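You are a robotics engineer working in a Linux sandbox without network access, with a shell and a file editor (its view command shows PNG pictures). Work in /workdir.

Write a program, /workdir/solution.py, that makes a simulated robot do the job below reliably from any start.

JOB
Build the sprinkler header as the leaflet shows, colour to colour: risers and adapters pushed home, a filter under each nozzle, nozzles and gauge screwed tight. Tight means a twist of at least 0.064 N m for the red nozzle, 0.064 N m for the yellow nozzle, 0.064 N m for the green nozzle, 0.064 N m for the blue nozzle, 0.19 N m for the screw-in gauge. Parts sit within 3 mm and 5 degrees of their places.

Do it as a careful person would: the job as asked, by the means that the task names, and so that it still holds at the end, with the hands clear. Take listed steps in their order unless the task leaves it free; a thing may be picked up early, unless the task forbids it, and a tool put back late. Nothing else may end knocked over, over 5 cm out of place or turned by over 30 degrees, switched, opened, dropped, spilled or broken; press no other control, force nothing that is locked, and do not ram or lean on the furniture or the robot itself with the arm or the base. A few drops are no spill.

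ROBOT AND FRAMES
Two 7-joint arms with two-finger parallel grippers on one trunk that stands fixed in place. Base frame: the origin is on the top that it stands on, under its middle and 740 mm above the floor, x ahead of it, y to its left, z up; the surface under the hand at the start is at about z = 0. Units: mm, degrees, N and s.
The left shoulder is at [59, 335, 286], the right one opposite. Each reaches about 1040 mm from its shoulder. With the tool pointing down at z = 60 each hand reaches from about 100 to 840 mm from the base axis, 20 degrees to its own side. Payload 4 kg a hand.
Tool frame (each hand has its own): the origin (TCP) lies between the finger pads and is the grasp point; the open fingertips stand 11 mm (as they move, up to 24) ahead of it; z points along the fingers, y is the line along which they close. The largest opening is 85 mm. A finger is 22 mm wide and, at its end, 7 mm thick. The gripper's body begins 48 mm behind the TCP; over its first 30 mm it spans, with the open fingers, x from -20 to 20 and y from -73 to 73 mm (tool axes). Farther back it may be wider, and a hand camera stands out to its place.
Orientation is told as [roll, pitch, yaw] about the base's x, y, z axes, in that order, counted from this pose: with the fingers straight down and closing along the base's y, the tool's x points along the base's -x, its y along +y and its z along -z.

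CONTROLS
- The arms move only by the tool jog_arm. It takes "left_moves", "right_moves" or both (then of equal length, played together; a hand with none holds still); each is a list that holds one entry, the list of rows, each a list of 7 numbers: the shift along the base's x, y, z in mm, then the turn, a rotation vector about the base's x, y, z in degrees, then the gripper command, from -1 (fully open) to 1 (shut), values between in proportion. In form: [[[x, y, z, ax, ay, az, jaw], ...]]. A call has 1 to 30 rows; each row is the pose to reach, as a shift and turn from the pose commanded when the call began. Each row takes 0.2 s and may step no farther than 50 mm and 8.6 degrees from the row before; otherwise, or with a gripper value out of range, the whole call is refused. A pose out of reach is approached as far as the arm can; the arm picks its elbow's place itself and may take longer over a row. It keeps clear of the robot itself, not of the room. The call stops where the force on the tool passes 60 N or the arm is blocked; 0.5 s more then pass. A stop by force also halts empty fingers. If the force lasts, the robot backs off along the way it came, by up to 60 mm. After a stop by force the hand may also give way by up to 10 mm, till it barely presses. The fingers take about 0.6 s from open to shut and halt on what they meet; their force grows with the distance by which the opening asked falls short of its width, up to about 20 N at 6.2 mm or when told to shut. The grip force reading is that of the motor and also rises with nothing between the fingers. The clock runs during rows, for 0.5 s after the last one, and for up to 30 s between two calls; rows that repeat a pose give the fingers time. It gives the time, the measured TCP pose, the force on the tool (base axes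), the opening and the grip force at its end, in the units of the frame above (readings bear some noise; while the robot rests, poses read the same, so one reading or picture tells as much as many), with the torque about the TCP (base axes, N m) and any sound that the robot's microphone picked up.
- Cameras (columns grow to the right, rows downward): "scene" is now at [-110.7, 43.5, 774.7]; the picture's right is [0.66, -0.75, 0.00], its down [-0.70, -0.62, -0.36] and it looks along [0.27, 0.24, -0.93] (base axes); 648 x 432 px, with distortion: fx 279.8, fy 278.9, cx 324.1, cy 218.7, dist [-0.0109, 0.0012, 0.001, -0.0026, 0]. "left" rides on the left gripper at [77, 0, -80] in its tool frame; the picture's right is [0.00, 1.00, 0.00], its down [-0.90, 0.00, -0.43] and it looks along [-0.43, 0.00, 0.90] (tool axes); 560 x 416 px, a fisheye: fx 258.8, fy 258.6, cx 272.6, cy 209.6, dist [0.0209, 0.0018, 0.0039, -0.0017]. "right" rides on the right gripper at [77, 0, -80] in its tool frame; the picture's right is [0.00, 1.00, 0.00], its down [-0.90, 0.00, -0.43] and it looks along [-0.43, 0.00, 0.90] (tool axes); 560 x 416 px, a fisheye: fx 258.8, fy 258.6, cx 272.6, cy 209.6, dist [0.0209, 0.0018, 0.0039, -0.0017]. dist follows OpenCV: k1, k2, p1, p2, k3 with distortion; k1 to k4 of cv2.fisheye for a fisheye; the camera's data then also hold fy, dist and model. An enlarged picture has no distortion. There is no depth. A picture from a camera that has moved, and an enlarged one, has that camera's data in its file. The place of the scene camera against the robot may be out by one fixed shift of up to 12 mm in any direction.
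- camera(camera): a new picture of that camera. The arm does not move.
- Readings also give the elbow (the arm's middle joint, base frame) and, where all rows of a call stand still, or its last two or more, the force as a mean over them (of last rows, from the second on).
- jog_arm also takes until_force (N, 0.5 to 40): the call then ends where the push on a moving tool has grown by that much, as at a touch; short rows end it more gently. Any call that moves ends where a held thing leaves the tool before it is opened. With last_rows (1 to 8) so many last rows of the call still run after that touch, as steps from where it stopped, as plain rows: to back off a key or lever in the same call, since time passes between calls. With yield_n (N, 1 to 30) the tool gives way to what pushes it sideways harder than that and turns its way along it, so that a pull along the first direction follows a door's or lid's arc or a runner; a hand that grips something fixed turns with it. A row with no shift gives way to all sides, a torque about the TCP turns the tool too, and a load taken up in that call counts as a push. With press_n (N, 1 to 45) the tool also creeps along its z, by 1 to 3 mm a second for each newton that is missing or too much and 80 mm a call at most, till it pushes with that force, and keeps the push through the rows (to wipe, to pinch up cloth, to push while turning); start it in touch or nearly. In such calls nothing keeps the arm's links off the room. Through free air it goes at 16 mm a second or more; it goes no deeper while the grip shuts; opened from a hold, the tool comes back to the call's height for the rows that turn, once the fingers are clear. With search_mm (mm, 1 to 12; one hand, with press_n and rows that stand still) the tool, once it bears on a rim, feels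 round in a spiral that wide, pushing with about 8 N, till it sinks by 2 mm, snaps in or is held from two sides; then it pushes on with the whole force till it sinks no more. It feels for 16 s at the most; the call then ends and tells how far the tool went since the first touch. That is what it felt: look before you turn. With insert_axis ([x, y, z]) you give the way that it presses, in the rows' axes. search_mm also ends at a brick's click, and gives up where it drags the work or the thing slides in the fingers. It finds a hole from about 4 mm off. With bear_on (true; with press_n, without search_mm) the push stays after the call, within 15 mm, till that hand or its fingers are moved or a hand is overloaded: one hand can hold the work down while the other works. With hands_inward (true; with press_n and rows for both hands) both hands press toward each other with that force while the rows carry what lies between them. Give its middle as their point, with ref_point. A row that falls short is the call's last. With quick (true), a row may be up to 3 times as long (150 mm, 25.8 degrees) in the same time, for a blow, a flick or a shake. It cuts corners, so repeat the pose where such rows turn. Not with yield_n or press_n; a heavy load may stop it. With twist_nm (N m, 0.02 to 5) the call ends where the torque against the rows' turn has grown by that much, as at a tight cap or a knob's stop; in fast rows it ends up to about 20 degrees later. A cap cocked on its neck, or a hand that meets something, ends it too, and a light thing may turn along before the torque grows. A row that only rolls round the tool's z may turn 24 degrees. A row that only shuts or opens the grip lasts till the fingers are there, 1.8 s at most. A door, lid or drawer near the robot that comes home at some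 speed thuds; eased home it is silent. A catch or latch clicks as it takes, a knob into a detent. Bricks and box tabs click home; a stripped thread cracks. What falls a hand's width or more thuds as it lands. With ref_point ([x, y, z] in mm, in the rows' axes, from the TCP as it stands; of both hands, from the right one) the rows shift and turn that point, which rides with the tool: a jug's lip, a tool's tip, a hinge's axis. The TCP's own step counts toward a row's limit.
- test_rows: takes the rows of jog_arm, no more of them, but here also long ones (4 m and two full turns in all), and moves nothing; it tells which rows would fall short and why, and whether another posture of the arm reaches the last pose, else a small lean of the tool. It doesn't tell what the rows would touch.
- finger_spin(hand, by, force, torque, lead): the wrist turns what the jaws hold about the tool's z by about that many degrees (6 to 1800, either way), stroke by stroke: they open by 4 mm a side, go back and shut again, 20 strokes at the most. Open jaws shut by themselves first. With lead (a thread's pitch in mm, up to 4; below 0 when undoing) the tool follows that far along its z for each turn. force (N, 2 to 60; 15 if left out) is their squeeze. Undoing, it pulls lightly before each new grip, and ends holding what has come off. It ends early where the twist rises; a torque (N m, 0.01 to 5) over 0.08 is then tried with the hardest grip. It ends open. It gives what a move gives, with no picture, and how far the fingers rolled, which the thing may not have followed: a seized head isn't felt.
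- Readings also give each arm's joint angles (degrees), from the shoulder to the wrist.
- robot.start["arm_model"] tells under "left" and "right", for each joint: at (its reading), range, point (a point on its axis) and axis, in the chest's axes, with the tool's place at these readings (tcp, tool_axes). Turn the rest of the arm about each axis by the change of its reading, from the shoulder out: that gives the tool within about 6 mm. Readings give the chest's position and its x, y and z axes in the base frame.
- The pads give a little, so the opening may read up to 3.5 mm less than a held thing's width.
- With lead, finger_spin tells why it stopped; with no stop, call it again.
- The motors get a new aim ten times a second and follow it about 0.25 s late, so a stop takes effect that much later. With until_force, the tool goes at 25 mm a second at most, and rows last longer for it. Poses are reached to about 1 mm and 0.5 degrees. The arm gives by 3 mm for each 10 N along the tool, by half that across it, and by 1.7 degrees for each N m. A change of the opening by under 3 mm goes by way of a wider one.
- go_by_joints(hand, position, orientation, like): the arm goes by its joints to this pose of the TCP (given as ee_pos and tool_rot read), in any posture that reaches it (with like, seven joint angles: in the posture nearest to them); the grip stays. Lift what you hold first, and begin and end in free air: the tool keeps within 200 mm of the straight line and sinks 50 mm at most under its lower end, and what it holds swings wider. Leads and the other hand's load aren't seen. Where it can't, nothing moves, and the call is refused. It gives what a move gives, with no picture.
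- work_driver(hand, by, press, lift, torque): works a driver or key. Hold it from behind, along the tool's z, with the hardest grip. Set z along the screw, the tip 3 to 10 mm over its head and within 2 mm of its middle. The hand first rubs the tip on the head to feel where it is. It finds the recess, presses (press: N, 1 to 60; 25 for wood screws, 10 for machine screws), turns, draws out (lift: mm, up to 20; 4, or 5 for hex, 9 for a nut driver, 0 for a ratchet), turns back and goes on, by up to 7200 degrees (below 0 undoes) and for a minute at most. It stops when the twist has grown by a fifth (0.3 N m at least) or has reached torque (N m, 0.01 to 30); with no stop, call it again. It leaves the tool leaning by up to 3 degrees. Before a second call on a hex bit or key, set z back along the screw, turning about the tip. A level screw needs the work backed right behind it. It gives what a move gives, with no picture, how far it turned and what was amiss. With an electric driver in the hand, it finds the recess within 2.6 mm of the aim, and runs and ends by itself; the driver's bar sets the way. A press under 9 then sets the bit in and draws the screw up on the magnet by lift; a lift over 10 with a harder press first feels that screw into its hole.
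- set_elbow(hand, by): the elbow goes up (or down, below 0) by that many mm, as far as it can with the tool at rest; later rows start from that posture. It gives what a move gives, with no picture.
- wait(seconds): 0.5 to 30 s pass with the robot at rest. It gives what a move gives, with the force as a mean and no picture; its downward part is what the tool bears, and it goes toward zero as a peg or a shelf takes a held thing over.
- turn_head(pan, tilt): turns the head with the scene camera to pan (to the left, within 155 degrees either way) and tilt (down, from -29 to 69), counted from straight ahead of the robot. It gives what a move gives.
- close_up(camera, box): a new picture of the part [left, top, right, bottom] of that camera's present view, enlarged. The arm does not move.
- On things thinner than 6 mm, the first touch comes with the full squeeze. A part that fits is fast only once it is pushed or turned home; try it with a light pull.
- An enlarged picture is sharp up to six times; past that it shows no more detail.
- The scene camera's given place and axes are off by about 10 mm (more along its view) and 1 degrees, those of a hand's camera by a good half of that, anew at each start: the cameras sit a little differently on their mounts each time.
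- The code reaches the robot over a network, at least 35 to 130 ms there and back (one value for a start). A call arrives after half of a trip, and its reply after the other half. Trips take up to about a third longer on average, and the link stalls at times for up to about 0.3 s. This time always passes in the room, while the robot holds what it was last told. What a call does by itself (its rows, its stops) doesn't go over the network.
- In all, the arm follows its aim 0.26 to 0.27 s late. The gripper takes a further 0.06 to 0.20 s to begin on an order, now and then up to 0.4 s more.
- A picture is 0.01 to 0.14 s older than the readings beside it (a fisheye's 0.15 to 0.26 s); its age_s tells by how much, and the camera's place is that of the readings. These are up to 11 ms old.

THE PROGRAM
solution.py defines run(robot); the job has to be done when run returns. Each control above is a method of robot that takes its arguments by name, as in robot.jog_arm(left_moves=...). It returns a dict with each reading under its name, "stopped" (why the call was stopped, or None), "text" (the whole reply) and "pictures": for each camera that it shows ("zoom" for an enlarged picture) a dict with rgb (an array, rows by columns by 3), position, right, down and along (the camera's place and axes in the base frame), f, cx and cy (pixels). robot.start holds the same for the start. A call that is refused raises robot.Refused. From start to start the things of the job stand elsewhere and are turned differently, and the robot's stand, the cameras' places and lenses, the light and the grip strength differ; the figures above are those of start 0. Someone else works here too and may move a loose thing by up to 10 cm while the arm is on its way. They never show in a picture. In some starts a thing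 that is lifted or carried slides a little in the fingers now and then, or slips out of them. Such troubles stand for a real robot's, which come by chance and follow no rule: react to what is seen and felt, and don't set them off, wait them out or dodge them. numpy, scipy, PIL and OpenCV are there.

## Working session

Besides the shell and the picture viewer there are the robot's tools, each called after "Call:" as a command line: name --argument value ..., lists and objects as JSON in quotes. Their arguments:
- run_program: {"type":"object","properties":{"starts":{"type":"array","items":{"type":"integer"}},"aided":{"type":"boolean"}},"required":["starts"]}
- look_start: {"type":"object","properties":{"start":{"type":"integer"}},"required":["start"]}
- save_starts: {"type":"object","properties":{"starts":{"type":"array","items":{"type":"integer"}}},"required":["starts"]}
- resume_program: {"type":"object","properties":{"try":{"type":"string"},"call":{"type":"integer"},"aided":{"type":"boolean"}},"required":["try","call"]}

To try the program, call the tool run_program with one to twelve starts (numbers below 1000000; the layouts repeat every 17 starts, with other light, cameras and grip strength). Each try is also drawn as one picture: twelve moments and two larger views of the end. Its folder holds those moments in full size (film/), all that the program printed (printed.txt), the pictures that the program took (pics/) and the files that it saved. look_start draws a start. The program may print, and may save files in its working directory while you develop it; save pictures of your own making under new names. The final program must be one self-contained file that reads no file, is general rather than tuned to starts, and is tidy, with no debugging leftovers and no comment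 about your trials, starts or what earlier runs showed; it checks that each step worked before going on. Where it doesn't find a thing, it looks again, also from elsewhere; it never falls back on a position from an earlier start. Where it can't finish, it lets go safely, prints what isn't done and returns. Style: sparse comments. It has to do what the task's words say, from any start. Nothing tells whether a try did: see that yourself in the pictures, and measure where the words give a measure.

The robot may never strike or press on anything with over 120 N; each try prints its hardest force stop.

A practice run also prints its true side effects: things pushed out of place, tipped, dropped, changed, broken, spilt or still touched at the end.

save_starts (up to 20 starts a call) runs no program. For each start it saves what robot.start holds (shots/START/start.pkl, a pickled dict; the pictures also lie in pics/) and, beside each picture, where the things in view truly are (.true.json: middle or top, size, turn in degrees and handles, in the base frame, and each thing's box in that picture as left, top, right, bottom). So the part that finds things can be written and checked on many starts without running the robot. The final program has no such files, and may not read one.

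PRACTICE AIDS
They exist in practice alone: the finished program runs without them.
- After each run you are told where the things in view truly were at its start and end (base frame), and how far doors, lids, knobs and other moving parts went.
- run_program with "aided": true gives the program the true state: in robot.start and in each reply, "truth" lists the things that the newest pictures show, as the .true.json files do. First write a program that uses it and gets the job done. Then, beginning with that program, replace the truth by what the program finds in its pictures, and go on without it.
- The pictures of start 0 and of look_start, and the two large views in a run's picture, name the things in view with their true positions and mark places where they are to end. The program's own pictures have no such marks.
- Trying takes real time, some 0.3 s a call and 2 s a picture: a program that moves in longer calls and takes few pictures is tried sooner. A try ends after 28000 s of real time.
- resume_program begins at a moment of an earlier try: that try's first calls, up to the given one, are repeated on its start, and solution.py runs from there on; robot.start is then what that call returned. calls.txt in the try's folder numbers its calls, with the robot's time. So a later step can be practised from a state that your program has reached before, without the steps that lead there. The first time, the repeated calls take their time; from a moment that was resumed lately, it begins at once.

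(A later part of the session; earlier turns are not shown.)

```bash
cd /workdir; cat dev/src/40_plan.py
```

```text
# ---------------------------------------------------------------- planning

class Blocks:
    """Things on the bench, each as (end, end, radius, top), within bounds that tell the room left at points."""

    def __init__(self, blocks, bounds):
        a, b, radius, self.tops = columns(blocks)
        self.outlines, self.bounds = (a[:, :2], b[:, :2], radius), bounds
        self.least = np.minimum(a, b)[:, :2] - radius[:, None]
        self.most = np.maximum(a, b)[:, :2] + radius[:, None]

    def gap(self, points, headroom=0.0, enough=25.0):
        """The least sideways room of the points, if it is less than enough."""
        room = min(enough, self.bounds(points))
        for tier in (self.tops < 55, self.tops >= 55):
            low = points[points[:, 2] < self.tops[tier].max(initial=0) + headroom]
            if len(low):
                near = tier & ((self.least < low[:, :2].max(0) + room) & (self.most > low[:, :2].min(0) - room)).all(1)
                if near.any():
                    gaps = capsule_gaps(low[:, :2], *(values[near] for values in self.outlines))
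                    room = gaps[low[:, 2:] < self.tops[near] + headroom].min(initial=room)
        return room

    def hide(self, eye, point, margin=0.0):
        line = np.linspace(point, eye, 70)
        return (capsule_gaps(line[:, :2], *self.outlines)[line[:, 2:] < self.tops + margin] < margin).any()


class Space:
    """What one arm must keep clear of: the blocks and the robot, whose other arm is at rest.

    Plans keep a `reserve`, so that they still hold when things turn out a little differently. One below zero lets
    the hand into the blocks, which are a little larger than the things.
    """

    def __init__(self, arm, blocks, reserve=2.0):
        other = arm.rig.other(arm)
        self.arm, self.blocks, self.reserve, self.leeway = arm, blocks, max(reserve, 0), max(-reserve, 0)
        self.robot = arm.rig.mast + other.capsules(other.rest)
        self.shoulder = (other.shoulder - 60 * UP, other.shoulder, 75.0)

    def bench_room(self, position, axes, points, headroom, floor):
        cloud = position + points @ axes.T
        return self.blocks.gap(cloud, headroom) if cloud[:, 2].min() > floor else -100.0

    def robot_room(self, joints, position, axes, points):
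        """The room of hand and links to the robot itself, and of the links to all else."""
        own = self.arm.capsules(joints)
        links = np.vstack([np.linspace(a, b, 12) for a, b, _ in own[1:3]])
        return min(capsule_gaps(position + points[::3] @ axes.T, *columns([*self.robot, self.shoulder, *own[:2]])).min(),
                   self.blocks.gap(links - LINK_RADIUS * UP, 10.0, 150.0) - 20,
                   capsule_gaps(links, *columns(self.robot)).min() - LINK_RADIUS)

    def strain(self, joints, since):
        """A cost for long ways, for awkward postures and for those that have led to trouble."""
        over = np.maximum(np.abs(joints[:, 3:] - [90, 0, 65, 0]) - [45, 70, 40, 120], 0)
        cost = 0.1 * np.abs(joints - since).max(1) + over @ [0.6, 0.3, 0.5, 0.1]
        for postures, near, extra in ((self.arm.shunned, 25, 40), (self.arm.barred, 25, 40), (self.arm.barred, 8, 1e4)):
            cost += sum(extra * (np.abs(joints - posture).max(1) < near) for posture in postures)
        return cost

    def best_pose(self, poses, points, extra=0.0, least=0.5, enough=12.0, floor=1.0, since=None, rise=0.0, limit=np.inf):
        """The cheapest (cost, position, axes, joints) of the poses, given as positions and axes; or None."""
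        positions, axes = poses
        joints, margin = self.arm.solve(positions, axes)
        raised, raised_margin = self.arm.solve(positions + rise * UP, axes)
        costs = extra + self.strain(joints, self.arm.joints if since is None else since)
        best = None
        for i in sorted(np.flatnonzero(np.minimum(margin, raised_margin) > self.reserve), key=lambda i: costs[i]):
            if costs[i] > min(limit, 1e4):
                break
            bench = self.bench_room(positions[i], axes[i], points, 2.0, floor + self.reserve / 2)
            cost = costs[i] + 4 * max(enough - bench, 0)
            if bench < least + self.reserve - self.leeway or cost > limit:
                continue
            robot = self.robot_room(joints[i], positions[i], axes[i], points)
            if rise and 0 < robot < 35 + rise:
                robot = min(robot, self.robot_room(raised[i], positions[i] + rise * UP, axes[i], points))
            cost += max(35 - robot, 0)
            if robot > 6 + 2 * self.reserve and cost < limit:
                limit, best = cost, (cost, positions[i], axes[i], joints[i])
        return best

    def clear(self, first, last, lift, points, escape, detour):
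        """Whether a swing of the joints keeps clear; it begins by `lift` off the place that `first` gives.

        To `escape` from a tight spot it is enough that the room does not shrink. With a `detour` the robot
        finds its own way round itself, on which the tool may sink.
        """
        rooms, least = [], 12
        for t in np.linspace(0, 1, int(np.abs(last - first).max() / 5) + 3):
            joints = first + t * (last - first)
            position, axes, _ = self.arm.forward(joints)
            position += (1 - t) * lift
            bench = self.bench_room(position, axes, points, 18.0 + 50 * detour, 62.0 + 50 * detour)
            if escape and t == 0:
                least = min(least, bench - 5)
            if bench < least:
                return False
            rooms.append(self.robot_room(joints, position, axes, points))
        return detour or min(rooms) > min(15, rooms[0] - 2, rooms[-1] - 2)

    def route(self, start, goal, points, detour=False):
        """The lowest two places, over the start and the goal, between which a swing of the joints is clear."""
        (a, a_axes, a_joints), (b, b_axes) = start, goal
        a_top, b_top = self.arm.ceiling(a, a_axes), self.arm.ceiling(b, b_axes)
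        for level in np.arange(min(a[2], b[2]), max(a_top, b_top) + 20, 20):
            ends = at_height(a, np.clip(level, a[2], a_top)), at_height(b, np.clip(level, b[2], b_top))
            (first, margin), (last, _) = self.arm.solve(ends[0], a_axes), self.arm.solve(ends[1], b_axes)
            lift = np.zeros(3)
            if level <= a[2] or margin < 0 or abs(a_joints[2]) > 30:
                first, lift = a_joints, ends[0] - a
            if self.clear(first, last, lift, points, ends[0][2] > 440, detour):
                return ends

    def ways(self, position, axes):
        """Routes to the pose, as lists of (ends, axes): straight on, or by way of a pose in front of the shoulder."""
        arm, points = self.arm, self.arm.outline()
        here, vias = (*arm.aim, arm.joints), []
        yield [(self.route(here, (position, axes), points), axes)]
        for bearing, out, roll in itertools.product(range(-50, 51, 25), (300, 430), range(-120, 121, 60)):
            via = at_height(arm.shoulder + out * heading(bearing), 400), tool_axes(180 + bearing + roll)
            vias.append((*via, arm.solve(*via)[0]))
        vias.sort(key=lambda via: np.linalg.norm(via[2] - here[2]) + np.linalg.norm(via[2] - arm.goal))
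        for via in vias[::2]:
            first = self.route(here, via[:2], points)
            yield [(first, via[1]), (first and self.route(via, (position, axes), points), axes)]
        yield [(self.route(here, (position, axes), points, detour=True), axes)]

    def travel(self, position, axes):
        """Up, over and down to the pose."""
        arm = self.arm
        arm.goal = arm.solve(position, axes)[0]
        legs = next((legs for legs in self.ways(position, axes) if all(ends for ends, _ in legs)), None)
        if not legs:
            raise NoWay(f'no clear way for the {arm.side} arm')
        for (first, last), leg_axes in legs:
            if abs(first[2] - arm.aim[0][2]) > 1:
                arm.move(first, settle=0)
            arm.swing(last, leg_axes)
        if last[2] > position[2] + 1:
            arm.move(position, axes)

    def viewpoint(self, point, distance, yaws=YAWS[::3], screen=None, unlike=None):
        """A pose from which the hand's camera looks steeply down on the point; or None.

        It looks past the blocks of the `screen`, and from another side than the view that it is to be `unlike`.
        """
        arm, poses = self.arm, []
        sight = arm.camera_axes @ unit(np.array([0, -0.1, 1]))
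        for yaw, tilt, farther in itertools.product(yaws, (-20, -10, 0, 15, 30, 45, 60), (0, 40, 80)):
            axes = tool_axes(yaw, tilt)
            eye = point - (distance + farther) * axes @ sight
            hidden = sum(screen.hide(eye, point, margin) for margin in (0, 4, 10)) if screen else 0
            alike = max(40 - angle_between(eye - point, unlike.eye - point), 0) if unlike else 0
            poses.append((0.4 * abs(tilt - 5) + 0.2 * farther + 40 * hidden + 5 * alike, eye - axes @ arm.camera_at, axes))
        extra, *poses = columns(poses)
        return self.best_pose(poses, arm.outline(), extra, least=18, enough=20)
```

```bash
cd /workdir; cat dev/src/45_bench.py; sed -n 1,260p dev/src/50_job.py
```

```text
# ---------------------------------------------------------------- the bench

STEPS = [('gauge', None, 0)] + [(name, None if name == 'filter' else colour, i + 1)
                                for name in ('riser', 'adapter', 'filter', 'nozzle') for i, colour in enumerate(ORDER)]
# what is kept free for the job to the right: from where it begins, seen from the manifold; half width and height
NEIGHBOURS = ((-60, -510, 40, 50), (40, -590, 60, 130))


def seat_heights():
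    heights, tops = {}, 5 * [OUTLET_TOP]
    for name, colour, outlet in STEPS:
        heights[name, outlet] = tops[outlet] - KINDS[name].overlap
        tops[outlet] = heights[name, outlet] + shape_of(name, colour).length
    return heights, tops


SEAT_HEIGHTS, FULL_HEIGHTS = seat_heights()


def rack_blocks(holes, name):
    middle, size, bearing = cv2.minAreaRect(
        np.float32([hole[:2] for hole in holes if np.median(np.linalg.norm(holes - hole, axis=1)) < 110] or [holes[0][:2]]))
    margins = np.array([27.0, 27.0] if name == 'riser' else [22.0, 27.0])[np.argsort(size)]
    for radius in (margins.min(), 4.0):
        corners = np.c_[cv2.boxPoints((middle, size + 2 * (margins - radius), bearing)), np.zeros(4)]
        yield from ((a, b, radius, RACK_TOP) for a, b in zip(corners, np.roll(corners, 1, 0)))


class Bench:
    """What is known of the manifold, the parts and the things round them; the robot stands on the `posts`."""

    def __init__(self, middle, bearing, posts):
        self.middle, self.bearing, self.posts = middle, bearing, posts
        self.loose = [Part(name, colour) for name, colour, _ in STEPS]
        self.stacks = [[] for _ in range(5)]
        self.holes, self.racks = {'riser': [], 'filter': []}, []
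        self.strips = np.arange(-700.0, 701, 50)
        self.depths = np.full(len(self.strips), 110.0)

    @property
    def tops(self):
        return [stack[-1].top[2] if stack else OUTLET_TOP for stack in self.stacks]

    def mouth(self, outlet):
        """The shape and the foot of what the next part goes on."""
        if self.stacks[outlet]:
            return self.stacks[outlet][-1].crown, self.stacks[outlet][-1].foot
        return SOCKET if outlet else PORT, outlets(self.middle, self.bearing)[outlet]

    def seat(self, name, outlet):
        return at_height(outlets(self.middle, self.bearing)[outlet], SEAT_HEIGHTS[name, outlet])

    def loose_part(self, name, colour):
        return next(part for part in self.loose if (part.name, part.colour) == (name, colour))

    def mount(self, part, outlet):
        part.foot, part.axis, part.lost = self.seat(part.name, outlet) + part.kind.thread * UP, UP, False
        self.stacks[outlet].append(part)

    def lose(self, part):
        part.lost, part.home, part.tight, part.turned = True, False, False, 0.0
        self.loose.insert(0, part)

    def bounds(self, points):
        """The room left to the leaflets, which lean back, and to the walls."""
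        x, y, z = (points - self.middle).T
        depth = np.where(z < 310, np.interp(y, self.strips, self.depths) + 0.35 * z, 440)
        return min((depth - x).min(), 685 - y.max())

    @property
    def neighbours(self):
        return [(self.middle + [x, y, 0], self.middle + [x, -900, 0], *size) for x, y, *size in NEIGHBOURS]

    def manifold(self, tops, but=None):
        along, places = heading(self.bearing), outlets(self.middle, self.bearing)
        return [(self.middle - 182 * along, self.middle + 214 * along, 17, 48)] + [
            (place, place, 22 if i == 0 and top > OUTLET_TOP else 14, top)
            for i, (place, top) in enumerate(zip(places, tops)) if i != but]

    def blocks(self, but=None, finished=False, loose=True, blind=False):
        """All in the way but for one part or outlet; `blind` allows for tall parts anywhere."""
        blocks = self.neighbours + self.manifold(FULL_HEIGHTS if finished else self.tops, but)
        if loose:
            blocks += self.racks + [block for part in self.loose if part is not but and not part.lost for block in part.blocks()]
        if blind:
            blocks.append((self.middle, self.middle, 2000, 135))
        return Blocks(blocks, self.bounds)

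    def likenesses(self, part):
        """The known things that may be mistaken for the part."""
        others = [other for other in sum(self.stacks, self.loose) if not other.lost and part.colour in (None, other.colour)]
        blocks = [block for other in others for block in other.blocks()]
        return Blocks(blocks + self.neighbours + ([] if part.colour else self.manifold(self.tops)), self.bounds)

    def free_spots(self, part, room, count):
        """Places to put the part on: first those near it that have this much room and are handy to an arm."""
        blocks, chosen = self.blocks(but=part), []
        spots = self.middle + [[x, y, 0] for x in range(-230, 201, 20) for y in range(-340, 601, 20) if x < -80 or y > 300]
        rooms = np.array([blocks.gap(spot[None], enough=room) for spot in spots])
        reaches = np.linalg.norm(spots[:, None] - self.posts, axis=2)
        awkward = np.maximum(2 * room - reaches.min(1), 0) + np.maximum(np.abs(reaches[:, 1:] - 480).min(1) - 110, 0)
        for i in np.argsort(np.linalg.norm(spots - part.foot, axis=1) + 8 * (room - rooms) + 5 * awkward):
            if rooms[i] > 0.6 * room and all(np.linalg.norm(spots[i] - other) > 0.7 * room for other in chosen):
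                chosen.append(spots[i])
        return chosen[:count]

    def stands_for(self, part):
        return [(spot, UP) for spot in self.free_spots(part, 70, 24)]

    def beds_for(self, part):
        return [part.laid(spot, bearing) for spot in self.free_spots(part, 110, 6) for bearing in range(0, 360, 30)]

    def measure_depths(self, views):
        """How far the bare bench reaches behind the manifold, strip by strip."""
        xs = np.arange(100.0, 260, 5)
        y, x = np.meshgrid((self.strips[:, None] + np.arange(-20, 21, 10)).ravel(), xs, indexing='ij')
        points = self.middle + np.dstack([x, y, 0 * x])
        bare = np.max([lookup(view.paints['bench'], view.project(points)) * view.shows(points) for view in views], 0)
        bare = bare.reshape(len(self.strips), -1, len(xs)).mean(1)
        self.depths = cv2.erode(np.maximum(xs[np.cumsum(bare - 0.4, 1).argmax(1)] - 5, 100), np.ones((3, 1))).ravel()

    def spans(self, point):
        return point[0] > self.middle[0] - 345 and -620 < point[1] - self.middle[1] < 710 and self.bounds(point[None]) > -25

    def over_rack(self, point):
        """How far the point is from the nearest rack; below zero over it."""
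        return Blocks(self.racks, lambda _: np.inf).gap(at_height(point, 0)[None]) if self.racks else np.inf

    def notice(self, views):
        """Brings the places of the standing loose parts up to date with what the views show."""
        fixtures, sightings = self.blocks(loose=False), []
        for kind, view in itertools.product({str(part): part for part in self.loose}.values(), views):
            spotted = kind.spot(view, lambda point: self.spans(point) and not fixtures.hide(view.eye, point))
            sightings += [(found, str(kind), np.linalg.norm(view.eye - found.foot))
                          for found in spotted if found.score > kind.kind.sure]
        pending, taken = [part for part in self.loose if part.lost or not part.tilt], []
        for found, kind, distance in sorted(sightings, key=lambda item: item[2] / 500 - item[0].score):
            def apart(point):
                return np.linalg.norm((found.foot - point)[:2])

            alike = [part for part in pending if str(part) == kind]
            if not alike or any(apart(foot) < 18 for foot in taken):
                continue
            part = min(alike, key=lambda part: 20 if part.lost else apart(part.foot))
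            if not part.lost and apart(part.foot) > 130:
                continue
            if part.lost or apart(part.foot) > 10:
                known = [other for other in self.loose if not other.lost and (other is part or apart(other.middle) < 18)]
                if not all(self.gone(other, views) for other in known):
                    continue
                part.seen_from = np.inf
            if distance < part.seen_from:
                self.put(part, found.foot, found.axis, distance)
            taken.append(found.foot)
            pending.remove(part)

    def gone(self, part, views):
        others = self.blocks(but=part)
        scores = [match(view, part.shape, part.foot, 4, part.axis).score
                  for view in views if view.shows(part.middle, 30) and not others.hide(view.eye, part.middle)]
        return bool(scores) and max(scores) < 0.5 * part.kind.sure

    def put(self, part, foot, axis, seen_from=200.0):
        if part.foot is None and part.kind.racked and abs(foot[2] - part.kind.racked) < 0.1:
            self.holes['riser' if part.name == 'riser' else 'filter'].append(foot)
            self.racks = [block for name, holes in self.holes.items() if holes for block in rack_blocks(holes, name)]
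        part.foot, part.axis, part.seen_from, part.lost = foot, axis, seen_from, False
        x, y, _ = part.middle - self.middle
        beside = np.abs(self.strips - y) < 80
        self.depths[beside] = np.maximum(self.depths[beside], x + part.shape.radius)


# ---------------------------------------------------------------- the job

# along the manifold, yaw against it, distance
CALIBRATION_VIEWS = ((-70, 0, 170), (0, 0, 290), (-70, 180, 290), (0, 180, 170), (-35, 90, 180), (-70, 130, 280),
                     (0, 50, 180), (-35, 90, 280), (0, 130, 180), (-70, 50, 280))
HOVER = 45.0
EASY = 90.0  # the cost of a plan that is not worth bettering
CLEAR = 0.9  # the score of a match that needs no second look


@dataclass
class Plan:
    cost: float
    arm: Arm
    hold: Hold
    spare: float
    position: np.ndarray
    axes: np.ndarray
    target: tuple


class Job:
    def __init__(self, robot):
        self.rig = Rig(robot)
        self.dice = np.random.default_rng(0)
        self.reserve = 2.0
        self.bench = Bench(*self.find_manifold(), self.rig.posts)

    def find_manifold(self):
        for pan in (None, 0, 45, -45, 90, -90):
            if pan is not None:
                self.rig.turn_head(pan)
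            score, middle, bearing = find_manifold(self.rig.scene(), (300, 80), (160, 480), range(0, 360, 5))
            if score > 1.7:
                return middle, bearing
        raise Trouble('the manifold is not to be seen')

    def park(self, arm, blocks):
        """Takes the arm up and out to its own side."""
        y = min(self.bench.middle[1] + 530, 700) if arm.side == 'left' else min(self.bench.middle[1] - 450, -520)
        space = Space(arm, blocks)
        poses = [([x, y, 400.0], tool_axes(yaw)) for yaw in range(0, 360, 20) for x in (240, 280, 320)]
        pose = space.best_pose(columns(poses), arm.outline())
        if not pose:
            raise Trouble(f'no place of rest for the {arm.side} arm')
        space.travel(*pose[1:3])
        arm.rest, arm.parked = arm.joints, True

    def go(self, arm, position, axes, blocks, lift=0.0):
        other = self.rig.other(arm)
        if not other.parked:
            self.park(other, blocks)
        try:
            Space(arm, blocks).travel(position + lift * UP, axes)
        except NoWay:
            arm.barred.append(arm.solve(position, axes)[0])
            raise

    def go_best(self, arm, choose, blocks, lift=0.0):
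        """Goes to the best pose on offer to which there is a way; gives that pose or None."""
        for _ in range(4):
            pose = choose()
            with suppress(NoWay):
                if pose:
                    self.go(arm, *pose[1:3], blocks, lift)
                return pose

    def look(self, arm, point, distance, blocks, **wishes):
        if self.go_best(arm, lambda: Space(arm, blocks).viewpoint(point, distance, **wishes), blocks):
            return arm.picture()

    def calibrate(self, arm, blocks):
        """Finds how the hand's camera sits, from close-ups of the sockets; gives the manifold's place and the views."""
        bench, close_ups, views = self.bench, [], []
        for along, yaw, distance in CALIBRATION_VIEWS:
            point = bench.middle + along * heading(bench.bearing) + OUTLET_TOP * UP
            whole = self.look(arm, point, distance, blocks, yaws=bench.bearing + yaw + np.array([0, -20, 20]))
            if not whole:
                continue
            views.append(whole)
            places = outlets(*find_manifold(whole, bench.middle, (50, 50), [bench.bearing])[1:])
            for i, top in enumerate(places + OUTLET_TOP * UP):
                if i and whole.shows(top, 30) and angle_between(whole.eye - top, UP) < 45:
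                    close_ups.append((self.rig.close_up(arm.side, whole, top, 34), i, places[i]))
            result = len(views) >= 5 and calibrate(close_ups, bench.middle, bench.bearing)
            if result:
                arm.fix = result[0]
                return result[1:], views
        raise Trouble(f'the sockets are not clear to the {arm.side} camera')

    def survey(self):
        """Each hand's camera looks over its side of the bench."""
        bench, views, places = self.bench, [], []
        scene_middle, blocks = bench.middle, bench.blocks(blind=True)
        arms = self.rig.arms[::1 if bench.middle[1] > 0 else -1]
        self.park(arms[1], blocks)
        for arm in arms:
            wide = [self.look(arm, bench.middle + arm.mirror * point, 330, blocks) for point in ([-50, 300, 30], [-80, 70, 30])]
            place, near = self.calibrate(arm, blocks)
            places.append(place)
            for view in filter(None, wide + near):
                view.correct(arm.fix)
                views.append(view)
            self.park(arm, blocks)
        bench.middle, bench.bearing = (np.mean(values, 0) for values in zip(*places))
        scene = self.rig.scene()
        scene.correct(np.r_[(bench.middle - scene_middle) @ scene.axes, 0, 0, 0])
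        bench.measure_depths(views + [scene])
        bench.notice(views)

    def search(self, part):
        """Looks all over the bench, starting where the part was last."""
        bench, decoys = self.bench, []
        last = bench.middle if part.foot is None else part.foot
        points = [bench.middle + [x, y, 0] + self.dice.uniform(-30, 30, 3)
                  for x in (-230, -80, 70) for y in range(-450, 601, 150)]
        for point in [last] + sorted(points, key=lambda point: np.linalg.norm(point - last)):
            for arm in sorted(self.rig.arms, key=lambda arm: arm.parked):
                view = self.look(arm, at_height(point, 20), 280, bench.blocks(blind=True))
                if view:
                    if self.find(arm, view, part, decoys):
                        return
                    break
        raise Trouble(f'the {part} is nowhere to be seen')

    def find(self, arm, view, part, decoys):
        """Takes a closer look at what may be the part in the view; gives whether it was found."""
        bench, sightings = self.bench, []
        bench.notice([view])
        part.lost = True
        known = bench.likenesses(part)

        def wanted(point):
            return (bench.spans(point) and not known.hide(view.eye, point) and not self.rig.hides(view.eye, point)
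                    and all(capsule_gaps(decoy[None], view.eye[None], point[None], 10.0) > 0 for decoy in decoys))

        for point in part.suspects(view, wanted, bench.over_rack)[:3]:
            near = arm.close_up(point, part.mark + 25)
            sightings.append((part.identify(near, point, bench.over_rack), near))
            if sightings[-1][0].score > CLEAR:
                break
        for found, near in sorted(sightings, key=lambda sighting: -sighting[0].score)[:2]:
            if (0.15 if part.colour else 0.4) < found.score <= CLEAR:
                found = self.second_look(arm, part, near, found)
                decoys.append(part.mark_of(found))
            if found.score > (0.55 if part.colour else 0.7) and known.gap(part.mark_of(found)[None]) > -5:
                bench.put(part, found.foot, found.axis)
                return True
        return False

    def second_look(self, arm, part, first, found):
        """Checks a doubtful match from another side; the part may lean on something."""
        bench, mark = self.bench, part.mark_of(found)
        if not self.look(arm, mark + 15 * UP, 220, bench.blocks(blind=True), screen=bench.blocks(), unlike=first):
            return found
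        second = arm.close_up(mark + 15 * UP, part.mark + 45)
        propped = part.propped([first, second], mark)
        resting = part.identify(second, part.mark_of(propped), bench.over_rack)
        agree = np.linalg.norm(part.mark_of(resting) - part.mark_of(propped)) < 6
        return resting if agree and resting.score > 0.8 * propped.score else propped

    def place_pose(self, arm, hold, target, blocks, since=None, reserve=0.0, limit=np.inf, screwing=False, extra=0.0):
        poses = hold.poses(*target)
        extra = extra + tilt_cost(np.degrees(np.arccos(np.clip(-poses[1][:, 2, 2], -1, 1))))
        if screwing:
            joints = arm.solve(*poses)[0]
            extra += 0.3 * np.maximum(np.abs(joints[:, 6] + 60 * arm.mirror[1]) - 70, 0)
            extra += 0.5 * np.maximum(np.abs(joints[:, 3] - 88) - 28, 0)
        return Space(arm, blocks, reserve).best_pose(poses, hand_points(hold.width + SPARE_OPENING), extra,
                                                     since=since, rise=HOVER + 20, limit=limit)

    def plan(self, part, targets, outlet=None, finished=False, limit=np.inf, onward=None):
        """The cheapest way to take the part and give it one of the targets' feet and axes; or None.

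        Earlier targets are preferred, and only those count from which there is a way `onward`.
        """
        @lru_cache(maxsize=None)
        def leads_on(i):
            before, (part.foot, part.axis) = (part.foot, part.axis), targets[i]
            found = not onward or onward()
            part.foot, part.axis = before
            return found

        round_part, round_foot = self.bench.blocks(part, finished), self.bench.blocks(part if outlet is None else outlet)
        best, floor = None, part.ground(part.foot, part.axis) + 1.1
        threaded, dead_ends = bool(part.kind.thread and outlet is not None), set()
        for (cost, hold, spare), arm in itertools.product(grasps(part), self.rig.arms):
            cost += 15 * arm.parked + 20 * (threaded and not hold.centred)
            to_come = 5 + tilt_cost(hold.lean) * (targets[0][1] is UP)
            if cost + to_come >= limit or not hold.serves(targets[0][1]):
                continue
            pick = Space(arm, round_part, self.reserve).best_pose(
                hold.poses(part.foot, part.axis), hand_points(hold.width + spare),
                least=-0.5, floor=floor, rise=70, limit=limit - cost - to_come)
            for i, target in enumerate(targets if pick else ()):
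                spent = cost + pick[0] + 30 * i / len(targets)
                place = spent + to_come < limit and i not in dead_ends and self.place_pose(
                    arm, hold, target, round_foot, pick[3], max(self.reserve, 0), limit - spent, threaded)
                if place and not leads_on(i):
                    dead_ends.add(i)
                elif place:
                    limit = spent + place[0]
                    best = Plan(limit, arm, hold, spare, *pick[1:3], target)
        return best

    def prepare(self, part, outlet, finished=False):
        """Stands the part up, or aside, till there is a plan for fitting it; gives that plan or None.

        With the other columns taken as `finished`, a part is also moved for the sake of a much easier plan.
        """
        bench = self.bench

        def fitting(limit):
            return self.plan(part, [(bench.seat(part.name, outlet), UP)], outlet, finished, limit)

        def raising(limit):
            return self.plan(part, [(at_height(part.middle, 0), UP)], limit=limit)

        for _ in range(6):
            if part.lost:
                self.search(part)
            self.swing_mast(part)
            direct, plan = not part.tilt and fitting(np.inf), None
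            for ease in (EASY, EASY + 50, np.inf):
                if not plan and direct and (direct.cost < ease + 20 or not finished):
                    return direct
                plan = plan or self.plan(part, bench.stands_for(part), onward=lambda: fitting(ease))
            if part.tilt and (not plan or plan.cost > EASY + 130):
                beds, limit = bench.beds_for(part), plan.cost - 60 if plan else np.inf
                plan = (self.plan(part, beds, limit=limit, onward=lambda: raising(EASY + 90)) or plan
                        or self.plan(part, beds, onward=lambda: raising(np.inf)))
            if plan:
                self.pick(plan)
                self.set_down(plan.arm, plan.target)
            elif not (self.make_room(part) or part.tilt and self.nudge(part)):
                return None

    def make_room(self, part):
        """Stands aside a neighbour that keeps the fingers from the part; gives whether there was one."""
        bench = self.bench
        gaps = {other: Blocks(part.blocks(), bench.bounds).gap(other.foot[None], enough=60) for other in bench.loose
                if other is not part and not other.lost and not other.tilt and not other.kind.racked}
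        near = sorted((other for other in gaps if gaps[other] < 60), key=gaps.get)
        for other in near:
            other.lost = True
        helps = near and self.plan(part, [(part.foot, part.axis)])
        for other in near:
            other.lost = False
        for other in near if helps else ():
            plan = self.plan(other, bench.stands_for(other))
            if plan:
                self.pick(plan)
                self.set_down(plan.arm, plan.target)
                return True
        return False

    def swing_mast(self, part):
        """The bracket at the mast's foot turns with the head; it is swung away from a part beside it."""
        bearing = bearing_of(part.middle)
        if np.hypot(*part.middle[:2]) < 140 and abs(bearing - self.rig.pan) < 55:
```

```bash
cd /workdir; sed -n 260,640p dev/src/50_job.py
```

```text
        if np.hypot(*part.middle[:2]) < 140 and abs(bearing - self.rig.pan) < 55:
            self.withdraw()
            self.rig.turn_head(bearing - np.copysign(75, bearing))

    def shove_needed(self, part, way):
        """How far a fallen part is free to go this way, but no farther than it takes to grip it; and whether that does."""
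        blocks, foot, free, enough = self.bench.blocks(part), part.foot, 0, False
        line = np.linspace(part.foot, part.top, 8) * [1, 1, 0]
        least = min(blocks.gap(line), part.shape.radius) - 1
        for distance in (15, 28, 42, 56, 70, 90):
            if enough or blocks.gap(line + distance * way) < least:
                break
            free, part.foot = distance, foot + (distance - 6) * way
            enough = self.plan(part, [(part.foot, part.axis)])
        part.foot = foot
        return free, bool(enough)

    def nudge(self, part):
        """Rolls or drags a fallen part out of a tight spot, under the shut fingertips; gives whether it could try."""
        blocks, options = self.bench.blocks(part), []
        radius, side = part.shape.radius, heading(bearing_of(part.axis) + 90)
        low, high = np.array([band[:2] for band in part.shape.bands if band[2] > radius - 0.5]).ravel()[[0, -1]]
        for quarter in range(4):
            bearing, rolls = bearing_of(part.axis) + 90 * quarter, quarter % 2
            way = heading(bearing)
            distance, enough = self.shove_needed(part, way)
            cost = 2 * distance * (1 + rolls) if enough else 500 + self.dice.uniform(0, 200)
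            for length, tilt, arm, along, across in itertools.product(
                    {distance, 15} if distance else (), TILTS[2:-2], self.rig.arms, (low + 3, high - 3), (-1, 0, 1)):
                if across and tilt:
                    continue
                drag = way * (min(2 * length, 1.7 * radius + (8 - 8 * across * side @ way) * (not tilt)) if rolls else length)
                touch = part.foot + along * part.axis + radius * (UP - 0.4 * rolls * bool(tilt) * way) + 7 * across * side
                axes = tool_axes(bearing + np.array([0, 180]) if rolls else bearing + YAWS[::6], tilt)
                positions = np.array([touch - each @ fingertip(each) for each in axes])
                space = Space(arm, blocks, min(self.reserve, 0))
                first = space.best_pose((positions, axes), hand_points(0), rise=70)
                last = first and space.best_pose((first[1][None] + drag, first[2][None]), hand_points(0), rise=70)
                if last:
                    strain = max(first[0], last[0]) + 0.3 * abs(tilt) + 2 * (distance - np.linalg.norm(drag) / (1 + rolls))
                    options.append((cost + strain, arm, *first[1:3], drag))
        if not options:
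            return False
        _, arm, position, axes, drag = min(options, key=lambda option: option[0])
        arm.grip(0)
        self.go(arm, position, axes, self.bench.blocks(), 100 - position[2])
        part.lost = True
        arm.move(position + 8 * UP, step=10, until_force=5)
        arm.trim(position + 8 * UP)
        if arm.press(12, 1.5):
            arm.jog([np.r_[drag, 0, 0, 0] * min(p, 1) for p in np.arange(0, 1.2, 0.05)], press_n=3, insert_axis=[0, 0, -1])
        arm.move(at_height(arm.aim[0], 100), step=10)
        return True

    def locate(self, arm, part):
        """Measures the part's place from where the hand is."""
        foot = part.foot
        self.bench.notice([arm.picture()])
        if np.linalg.norm(part.foot - foot) > 15:
            raise Trouble(f'the {part} has been moved')
        view = arm.close_up(part.middle if part.tilt else part.top - 12 * UP, 45 + 0.2 * part.tilt)
        found = part.refine(view, part.foot, part.axis, 10)
        if not part.tilt and part.kind.sure / 2 < found.score < 1.2 * part.kind.sure:
            found = ranked([found, part.identify(view, part.mark_of(found), self.bench.over_rack)])[0]
        if found.score < 0.65 * part.kind.sure or angle_between(found.axis, part.axis) > 30:
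            part.lost = True
            raise Trouble(f'the {part} is not as it was')
        self.bench.put(part, found.foot, found.axis, 120)

    def pick(self, plan):
        bench, arm, hold, part = self.bench, plan.arm, plan.hold, plan.hold.part
        bearing, others = bearing_of(part.axis), bench.blocks(part)
        lowest = (plan.position + hand_points(40) @ plan.axes.T)[:, 2].min()
        rise = (max(66, *(block[3] + 20 for block in part.blocks())) - lowest) * UP
        eye = plan.position + rise + plan.axes @ arm.camera_at
        mark = part.mark_of(part)
        arm.grip(hold.width + plan.spare)
        aside = others.hide(eye, mark, 3) and self.look(arm, mark, 170, bench.blocks(), screen=others)
        if aside:
            self.locate(arm, part)
        self.go(arm, plan.position, plan.axes, bench.blocks(), rise[2])
        if not aside:
            self.locate(arm, part)
        axes = turn((bearing_of(part.axis) - bearing) * (0 < part.tilt < 180) * UP) @ plan.axes
        position = part.foot + hold.along * part.axis - axes @ hold.pinch
        if bench.blocks(part).gap(position + arm.outline() @ axes.T, 1) < min(self.reserve, 0) - 1.5:
            raise Trouble(f'something is in the way beside the {part}')
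        arm.move(position + rise, axes, settle=1)
        arm.trim(position + rise)
        if not arm.slide(arm.aim[0] - rise + 3 * UP, step=5, until_force=8):
            arm.trim(position)
            arm.grip(0)
        if arm.opening or not hold.fits(arm.gap):
            part.lost = True
            raise Trouble(f'the fingers missed the {part}')
        bench.loose.remove(part)
        arm.load = hold
        if not hold.endwise:
            hold = arm.load = replace(hold, foot=(part.foot - arm.position) @ arm.axes * [1, 0, 1],
                                      axis=unit(part.axis @ arm.axes * [1, 0, 1]))
            found, hold = hold.seen(arm.view_load(), arm.position, arm.axes, part.looks(part.foot, part.axis), 4)
            if found.edge > 0.3:
                arm.load = hold
        arm.move(arm.aim[0] + 25 * UP, step=8, settle=0)

    def check_hold(self, arm):
        """Measures how the part sits in the fingers; gives whether that is still much as it was."""
        before = arm.load
        if not arm.holding:
            raise Trouble(f'the {before.part} has slipped out')
        if not before.endwise:
            found, hold = before.follow(arm.view_load(), arm.position, arm.axes)
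            if found.edge > 0.3:
                arm.load = hold
        return np.linalg.norm(arm.load.foot - before.foot) < 5 and abs(arm.load.lean - before.lean) < 5

    def hover(self, arm, target, entry=0.0, outlet=None):
        """Brings the held part over the target; gives the tool's position and axes that put it there."""
        part, blocks = arm.load.part, self.bench.blocks(outlet)
        screwing = part.kind.thread and outlet is not None
        for _ in range(3):
            pose = self.go_best(arm, lambda: self.place_pose(arm, arm.load, target, blocks, screwing=screwing),
                                self.bench.blocks(), max(entry + HOVER, 66 - target[0][2]))
            if not pose:
                raise Trouble(f'no room to put the {part} down')
            if self.check_hold(arm):
                return min(zip(*arm.load.poses(*target)), key=lambda each: np.abs(each[1] - pose[2]).sum())
        raise Trouble(f'the {part} keeps sliding in the fingers')

    def lower(self, arm, position, axes, entry=0.0, short=2.5):
        """Lowers the held part through an opening, which it meets `entry` over the position, till at most `short` of it."""
        foot = position + axes @ arm.load.foot
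        arm.move(position + (entry + 5) * UP, axes, step=10)
        arm.trim(foot + (entry + 5) * UP, arm.load.foot)
        arm.press(entry + 11, 4)
        if entry and arm.holding and arm.foot[2] > foot[2] + short:
            arm.jog(np.zeros((2, 6)), press_n=10, search_mm=4, insert_axis=[0, 0, -1])
            if arm.foot[2] > foot[2] + short:
                raise Trouble(f'the {arm.load.part} is caught on the rim')
        if not arm.holding:
            raise Trouble(f'the {arm.load.part} has slipped out')

    def let_go(self, arm, width):
        arm.load = None
        arm.grip(width + SPARE_OPENING)
        arm.move(arm.aim[0] + 45 * UP, step=15)

    def set_down(self, arm, target):
        self.lower(arm, *self.hover(arm, target))
        part = arm.load.part
        self.bench.loose.insert(0, part)
        self.bench.put(part, *target)
        part.lost = bool(part.tilt)
        self.let_go(arm, arm.load.width)

    def fit(self, arm, outlet):
        bench, part, kind = self.bench, arm.load.part, arm.load.part.kind
        seat, entry = bench.seat(part.name, outlet), kind.overlap - kind.thread
        position, axes = self.hover(arm, (seat + kind.thread * UP, UP), entry, outlet)
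        shape, below = bench.mouth(outlet)
        found = match(arm.close_up(below + shape.length * UP, 35), shape, below, 8)
        offset = found.foot - below if max(found.edge, found.ring) > 0.35 else 0
        self.lower(arm, position + offset, axes, entry, entry - 2.5 if kind.snaps else 2.5)
        if bench.stacks[outlet]:
            arm.trim(at_height(seat, arm.foot[2]), arm.load.foot)
        hold, arm.load = arm.load, None
        bench.mount(part, outlet)
        if kind.snaps:
            arm.press((arm.position + arm.axes @ hold.foot - seat)[2] + 9, 22)
            part.home = self.rig.heard('snap')
            arm.move(arm.position)
        elif not kind.thread:
            part.home = (arm.position + arm.axes @ hold.foot - seat)[2] < 2
        elif hold.centred:
            self.screw(arm, part, outlet, 720)
        self.let_go(arm, kind.width)

    def reach_over(self, part, outlet, opening, leans, screwing=False, extra=0.0):
        """Brings a hand over a part that stands on an outlet; gives the arm and the position that grips it."""
        options = []
        for arm, lean in itertools.product(self.rig.arms, leans):
            pose = self.place_pose(arm, Hold.by_top(part, lean), (part.foot, UP), self.bench.blocks(outlet),
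                                   screwing=screwing, extra=extra)
            if pose:
                options.append((pose[0] + 20 * arm.parked + 10 * abs(lean), arm, *pose[1:3]))
        if not options:
            raise Trouble(f'the {part} cannot be reached')
        _, arm, position, axes = min(options, key=lambda option: option[0])
        arm.grip(opening)
        self.go(arm, position, axes, self.bench.blocks(), HOVER)
        return arm, position

    def grip_top(self, part, outlet, **preference):
        arm, position = self.reach_over(part, outlet, part.kind.width + SPARE_OPENING, (0, 2, -2, 4, -4), **preference)
        arm.move(position, step=5, until_force=8)
        arm.trim(position)
        arm.grip(0)
        return arm

    def screw(self, arm, part, outlet, degrees):
        stop, rolled = arm.spin(degrees, part.kind.torque * (1 if degrees > 0 else 3))
        part.turned = max(part.turned + np.sign(degrees) * rolled, 0)
        part.tight = degrees > 0 and bool(stop) and arm.resists(0.9 * part.kind.torque)
        part.foot = self.bench.seat(part.name, outlet) + max(part.kind.thread - LEAD * part.turned / 360, 0) * UP

    def tighten(self, part, outlet):
        """Screws the part on in spells; a push before each keeps the column under it home."""
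        for _ in range(5):
            if not part.tight:
                arm = self.grip_top(part, outlet, screwing=True)
                arm.press(9, min(part.kind.push, 18))
                arm.move(arm.position)
                self.screw(arm, part, outlet, 720)
                self.let_go(arm, part.kind.width)
        part.foot = self.bench.seat(part.name, outlet)
        part.home = self.tamp(part, outlet) and part.tight
        if part.tight and not part.home:
            arm = self.grip_top(part, outlet, screwing=True)
            self.screw(arm, part, outlet, -min(part.turned + 60, 720))
            self.let_go(arm, part.kind.width)

    def tamp(self, part, outlet):
        """Pushes on the part's top with the shut fingertips; gives whether it is down."""
        arm, _ = self.reach_over(part, outlet, 0, (0, 10, -10, 20, -20, 30))
        tip = fingertip(arm.axes)
        arm.move(part.top + 18 * UP - arm.aim[1] @ tip)
        arm.trim(part.top + 18 * UP, tip)
        arm.press(32, part.kind.push)
        miss = (arm.position + arm.axes @ tip - part.top)[2]
        arm.move(arm.aim[0] + 30 * UP)
        return abs(miss) < 2.5

    def straighten(self, part, outlet):
        """Takes up the play of a column by shutting the fingers on its top, along the way that it leans."""
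        for _ in range(4):
            off = self.sight(part, outlet).foot - part.foot
            if np.linalg.norm(off) < 1.1:
                return
            across = np.abs(np.cos(np.radians(YAWS - bearing_of(off))))
            self.let_go(self.grip_top(part, outlet, extra=50 * across), part.kind.width)
        if np.linalg.norm(off) > 2.5:
            raise Trouble(f'the column under the {part} leans')

    def seen_on(self, part, outlet):
        """The part's match on its outlet, as seen by the hand at work or else from several sides; or None."""
        foot = self.bench.seat(part.name, outlet) if part.lost else part.foot
        top = foot + part.shape.length * UP
        arm = min(self.rig.arms, key=lambda arm: arm.parked)
        for yaw in (None, 0, 120, 240):
            if yaw is None or self.look(arm, top, 170, self.bench.blocks(), yaws=range(yaw, yaw + 120, 15)):
                found = match(arm.close_up(top, 40), part.crown, foot, 8)
                if found.score > 0.6:
                    return found

    def sight(self, part, outlet):
        found = self.seen_on(part, outlet)
        if not found:
            self.bench.lose(self.bench.stacks[outlet].pop())
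            raise Trouble(f'the {part} did not stay on')
        return found

    def fell_in(self, part, outlet):
        """Whether a part that was lost over its outlet stands there."""
        if not part.lost or part.foot is None:
            return False
        return np.hypot(*(part.foot - self.bench.seat(part.name, outlet))[:2]) < 20 and self.seen_on(part, outlet)

    def clear_way(self, name, colour, outlet):
        """A part that would be hard to take from between the finished columns is stood aside first."""
        self.empty_hands()
        self.prepare(self.bench.loose_part(name, colour), outlet, finished=True)

    def step(self, name, colour, outlet):
        self.empty_hands()
        bench, stack = self.bench, self.bench.stacks[outlet]
        if not stack or stack[-1].name != name:
            part = bench.loose_part(name, colour)
            if self.fell_in(part, outlet):
                bench.loose.remove(part)
                bench.mount(part, outlet)
            else:
                plan = self.prepare(part, outlet)
                if not plan:
                    part.lost, self.reserve = True, max(self.reserve - 3, -7)
                    raise Trouble(f'the {part} cannot be reached')
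                self.pick(plan)
                self.fit(plan.arm, outlet)
        part = stack[-1]
        self.sight(part, outlet)
        if not part.home:
            if part.kind.thread:
                self.tighten(part, outlet)
            else:
                part.home = self.tamp(part, outlet)
            self.sight(part, outlet)
            if not part.home:
                raise Trouble(f'the {part} is not home')
        if name == 'nozzle':
            self.straighten(part, outlet)

    def recover(self):
        """Takes note of what has left the fingers, and frees them of anything that they do not carry."""
        for arm in self.rig.arms:
            if arm.load and not arm.holding:
                arm.load.part.foot = at_height(arm.foot, 0)
                self.bench.lose(arm.load.part)
                arm.load = None
            elif not arm.parked and arm.goal is not None:
                arm.shunned.append(arm.goal)
            if not arm.load and not arm.parked and not arm.opening:
                arm.grip(arm.gap + SPARE_OPENING)

    def empty_hands(self):
        bench = self.bench
        for arm in self.rig.arms:
            if arm.load:
                targets = bench.stands_for(arm.load.part)[:15] + bench.beds_for(arm.load.part)
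                poses = [arm.load.serves(target[1]) and self.place_pose(arm, arm.load, target, bench.blocks())
                         for target in targets]
                if not any(poses):
                    raise Trouble(f'no place for the {arm.load.part}')
                costs = [pose[0] + i + 80 * (i >= 15) if pose else np.inf for i, pose in enumerate(poses)]
                self.set_down(arm, targets[np.argmin(costs)])

    def abandon(self):
        """Lowers whatever is still held till it touches, and lets it go."""
        for arm in self.rig.arms:
            if arm.load:
                arm.slide(at_height(arm.aim[0], 0), step=5, until_force=4)
                self.let_go(arm, arm.load.width)

    def withdraw(self):
        for arm in self.rig.arms:
            if not arm.parked:
                self.park(arm, self.bench.blocks())

    def persist(self, action, *arguments, tries=3):
        """Repeats an action till it goes through; gives whether it did."""
        self.reserve = 2.0
        for arm in self.rig.arms:
            arm.shunned, arm.barred = [], []
        for _ in range(tries):
            try:
                action(*arguments)
                return True
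            except (Trouble, ValueError, self.rig.robot.Refused) as trouble:
                print(f'Setback: {trouble}.')
                self.recover()
        return False

    def build(self):
        """Gives the steps that are left undone."""
        steps = list(STEPS)
        if self.persist(self.survey):
            for step in STEPS:
                if not KINDS[step[0]].racked:
                    self.persist(self.clear_way, *step, tries=4)
            while steps and self.persist(self.step, *steps[0], tries=10):
                steps.pop(0)
        if not self.persist(self.empty_hands):
            self.persist(self.abandon)
        self.persist(self.withdraw)
        return steps


def run(robot):
    try:
        undone = Job(robot).build()
    except Trouble as trouble:
        print(f'Cannot begin: {trouble}.')
        undone = STEPS
    if undone:
        print('Not done:', ', '.join(f'{ORDER[outlet - 1]} {name}' if outlet else name for name, _, outlet in undone))
    else:
        print('The header is built.')
```

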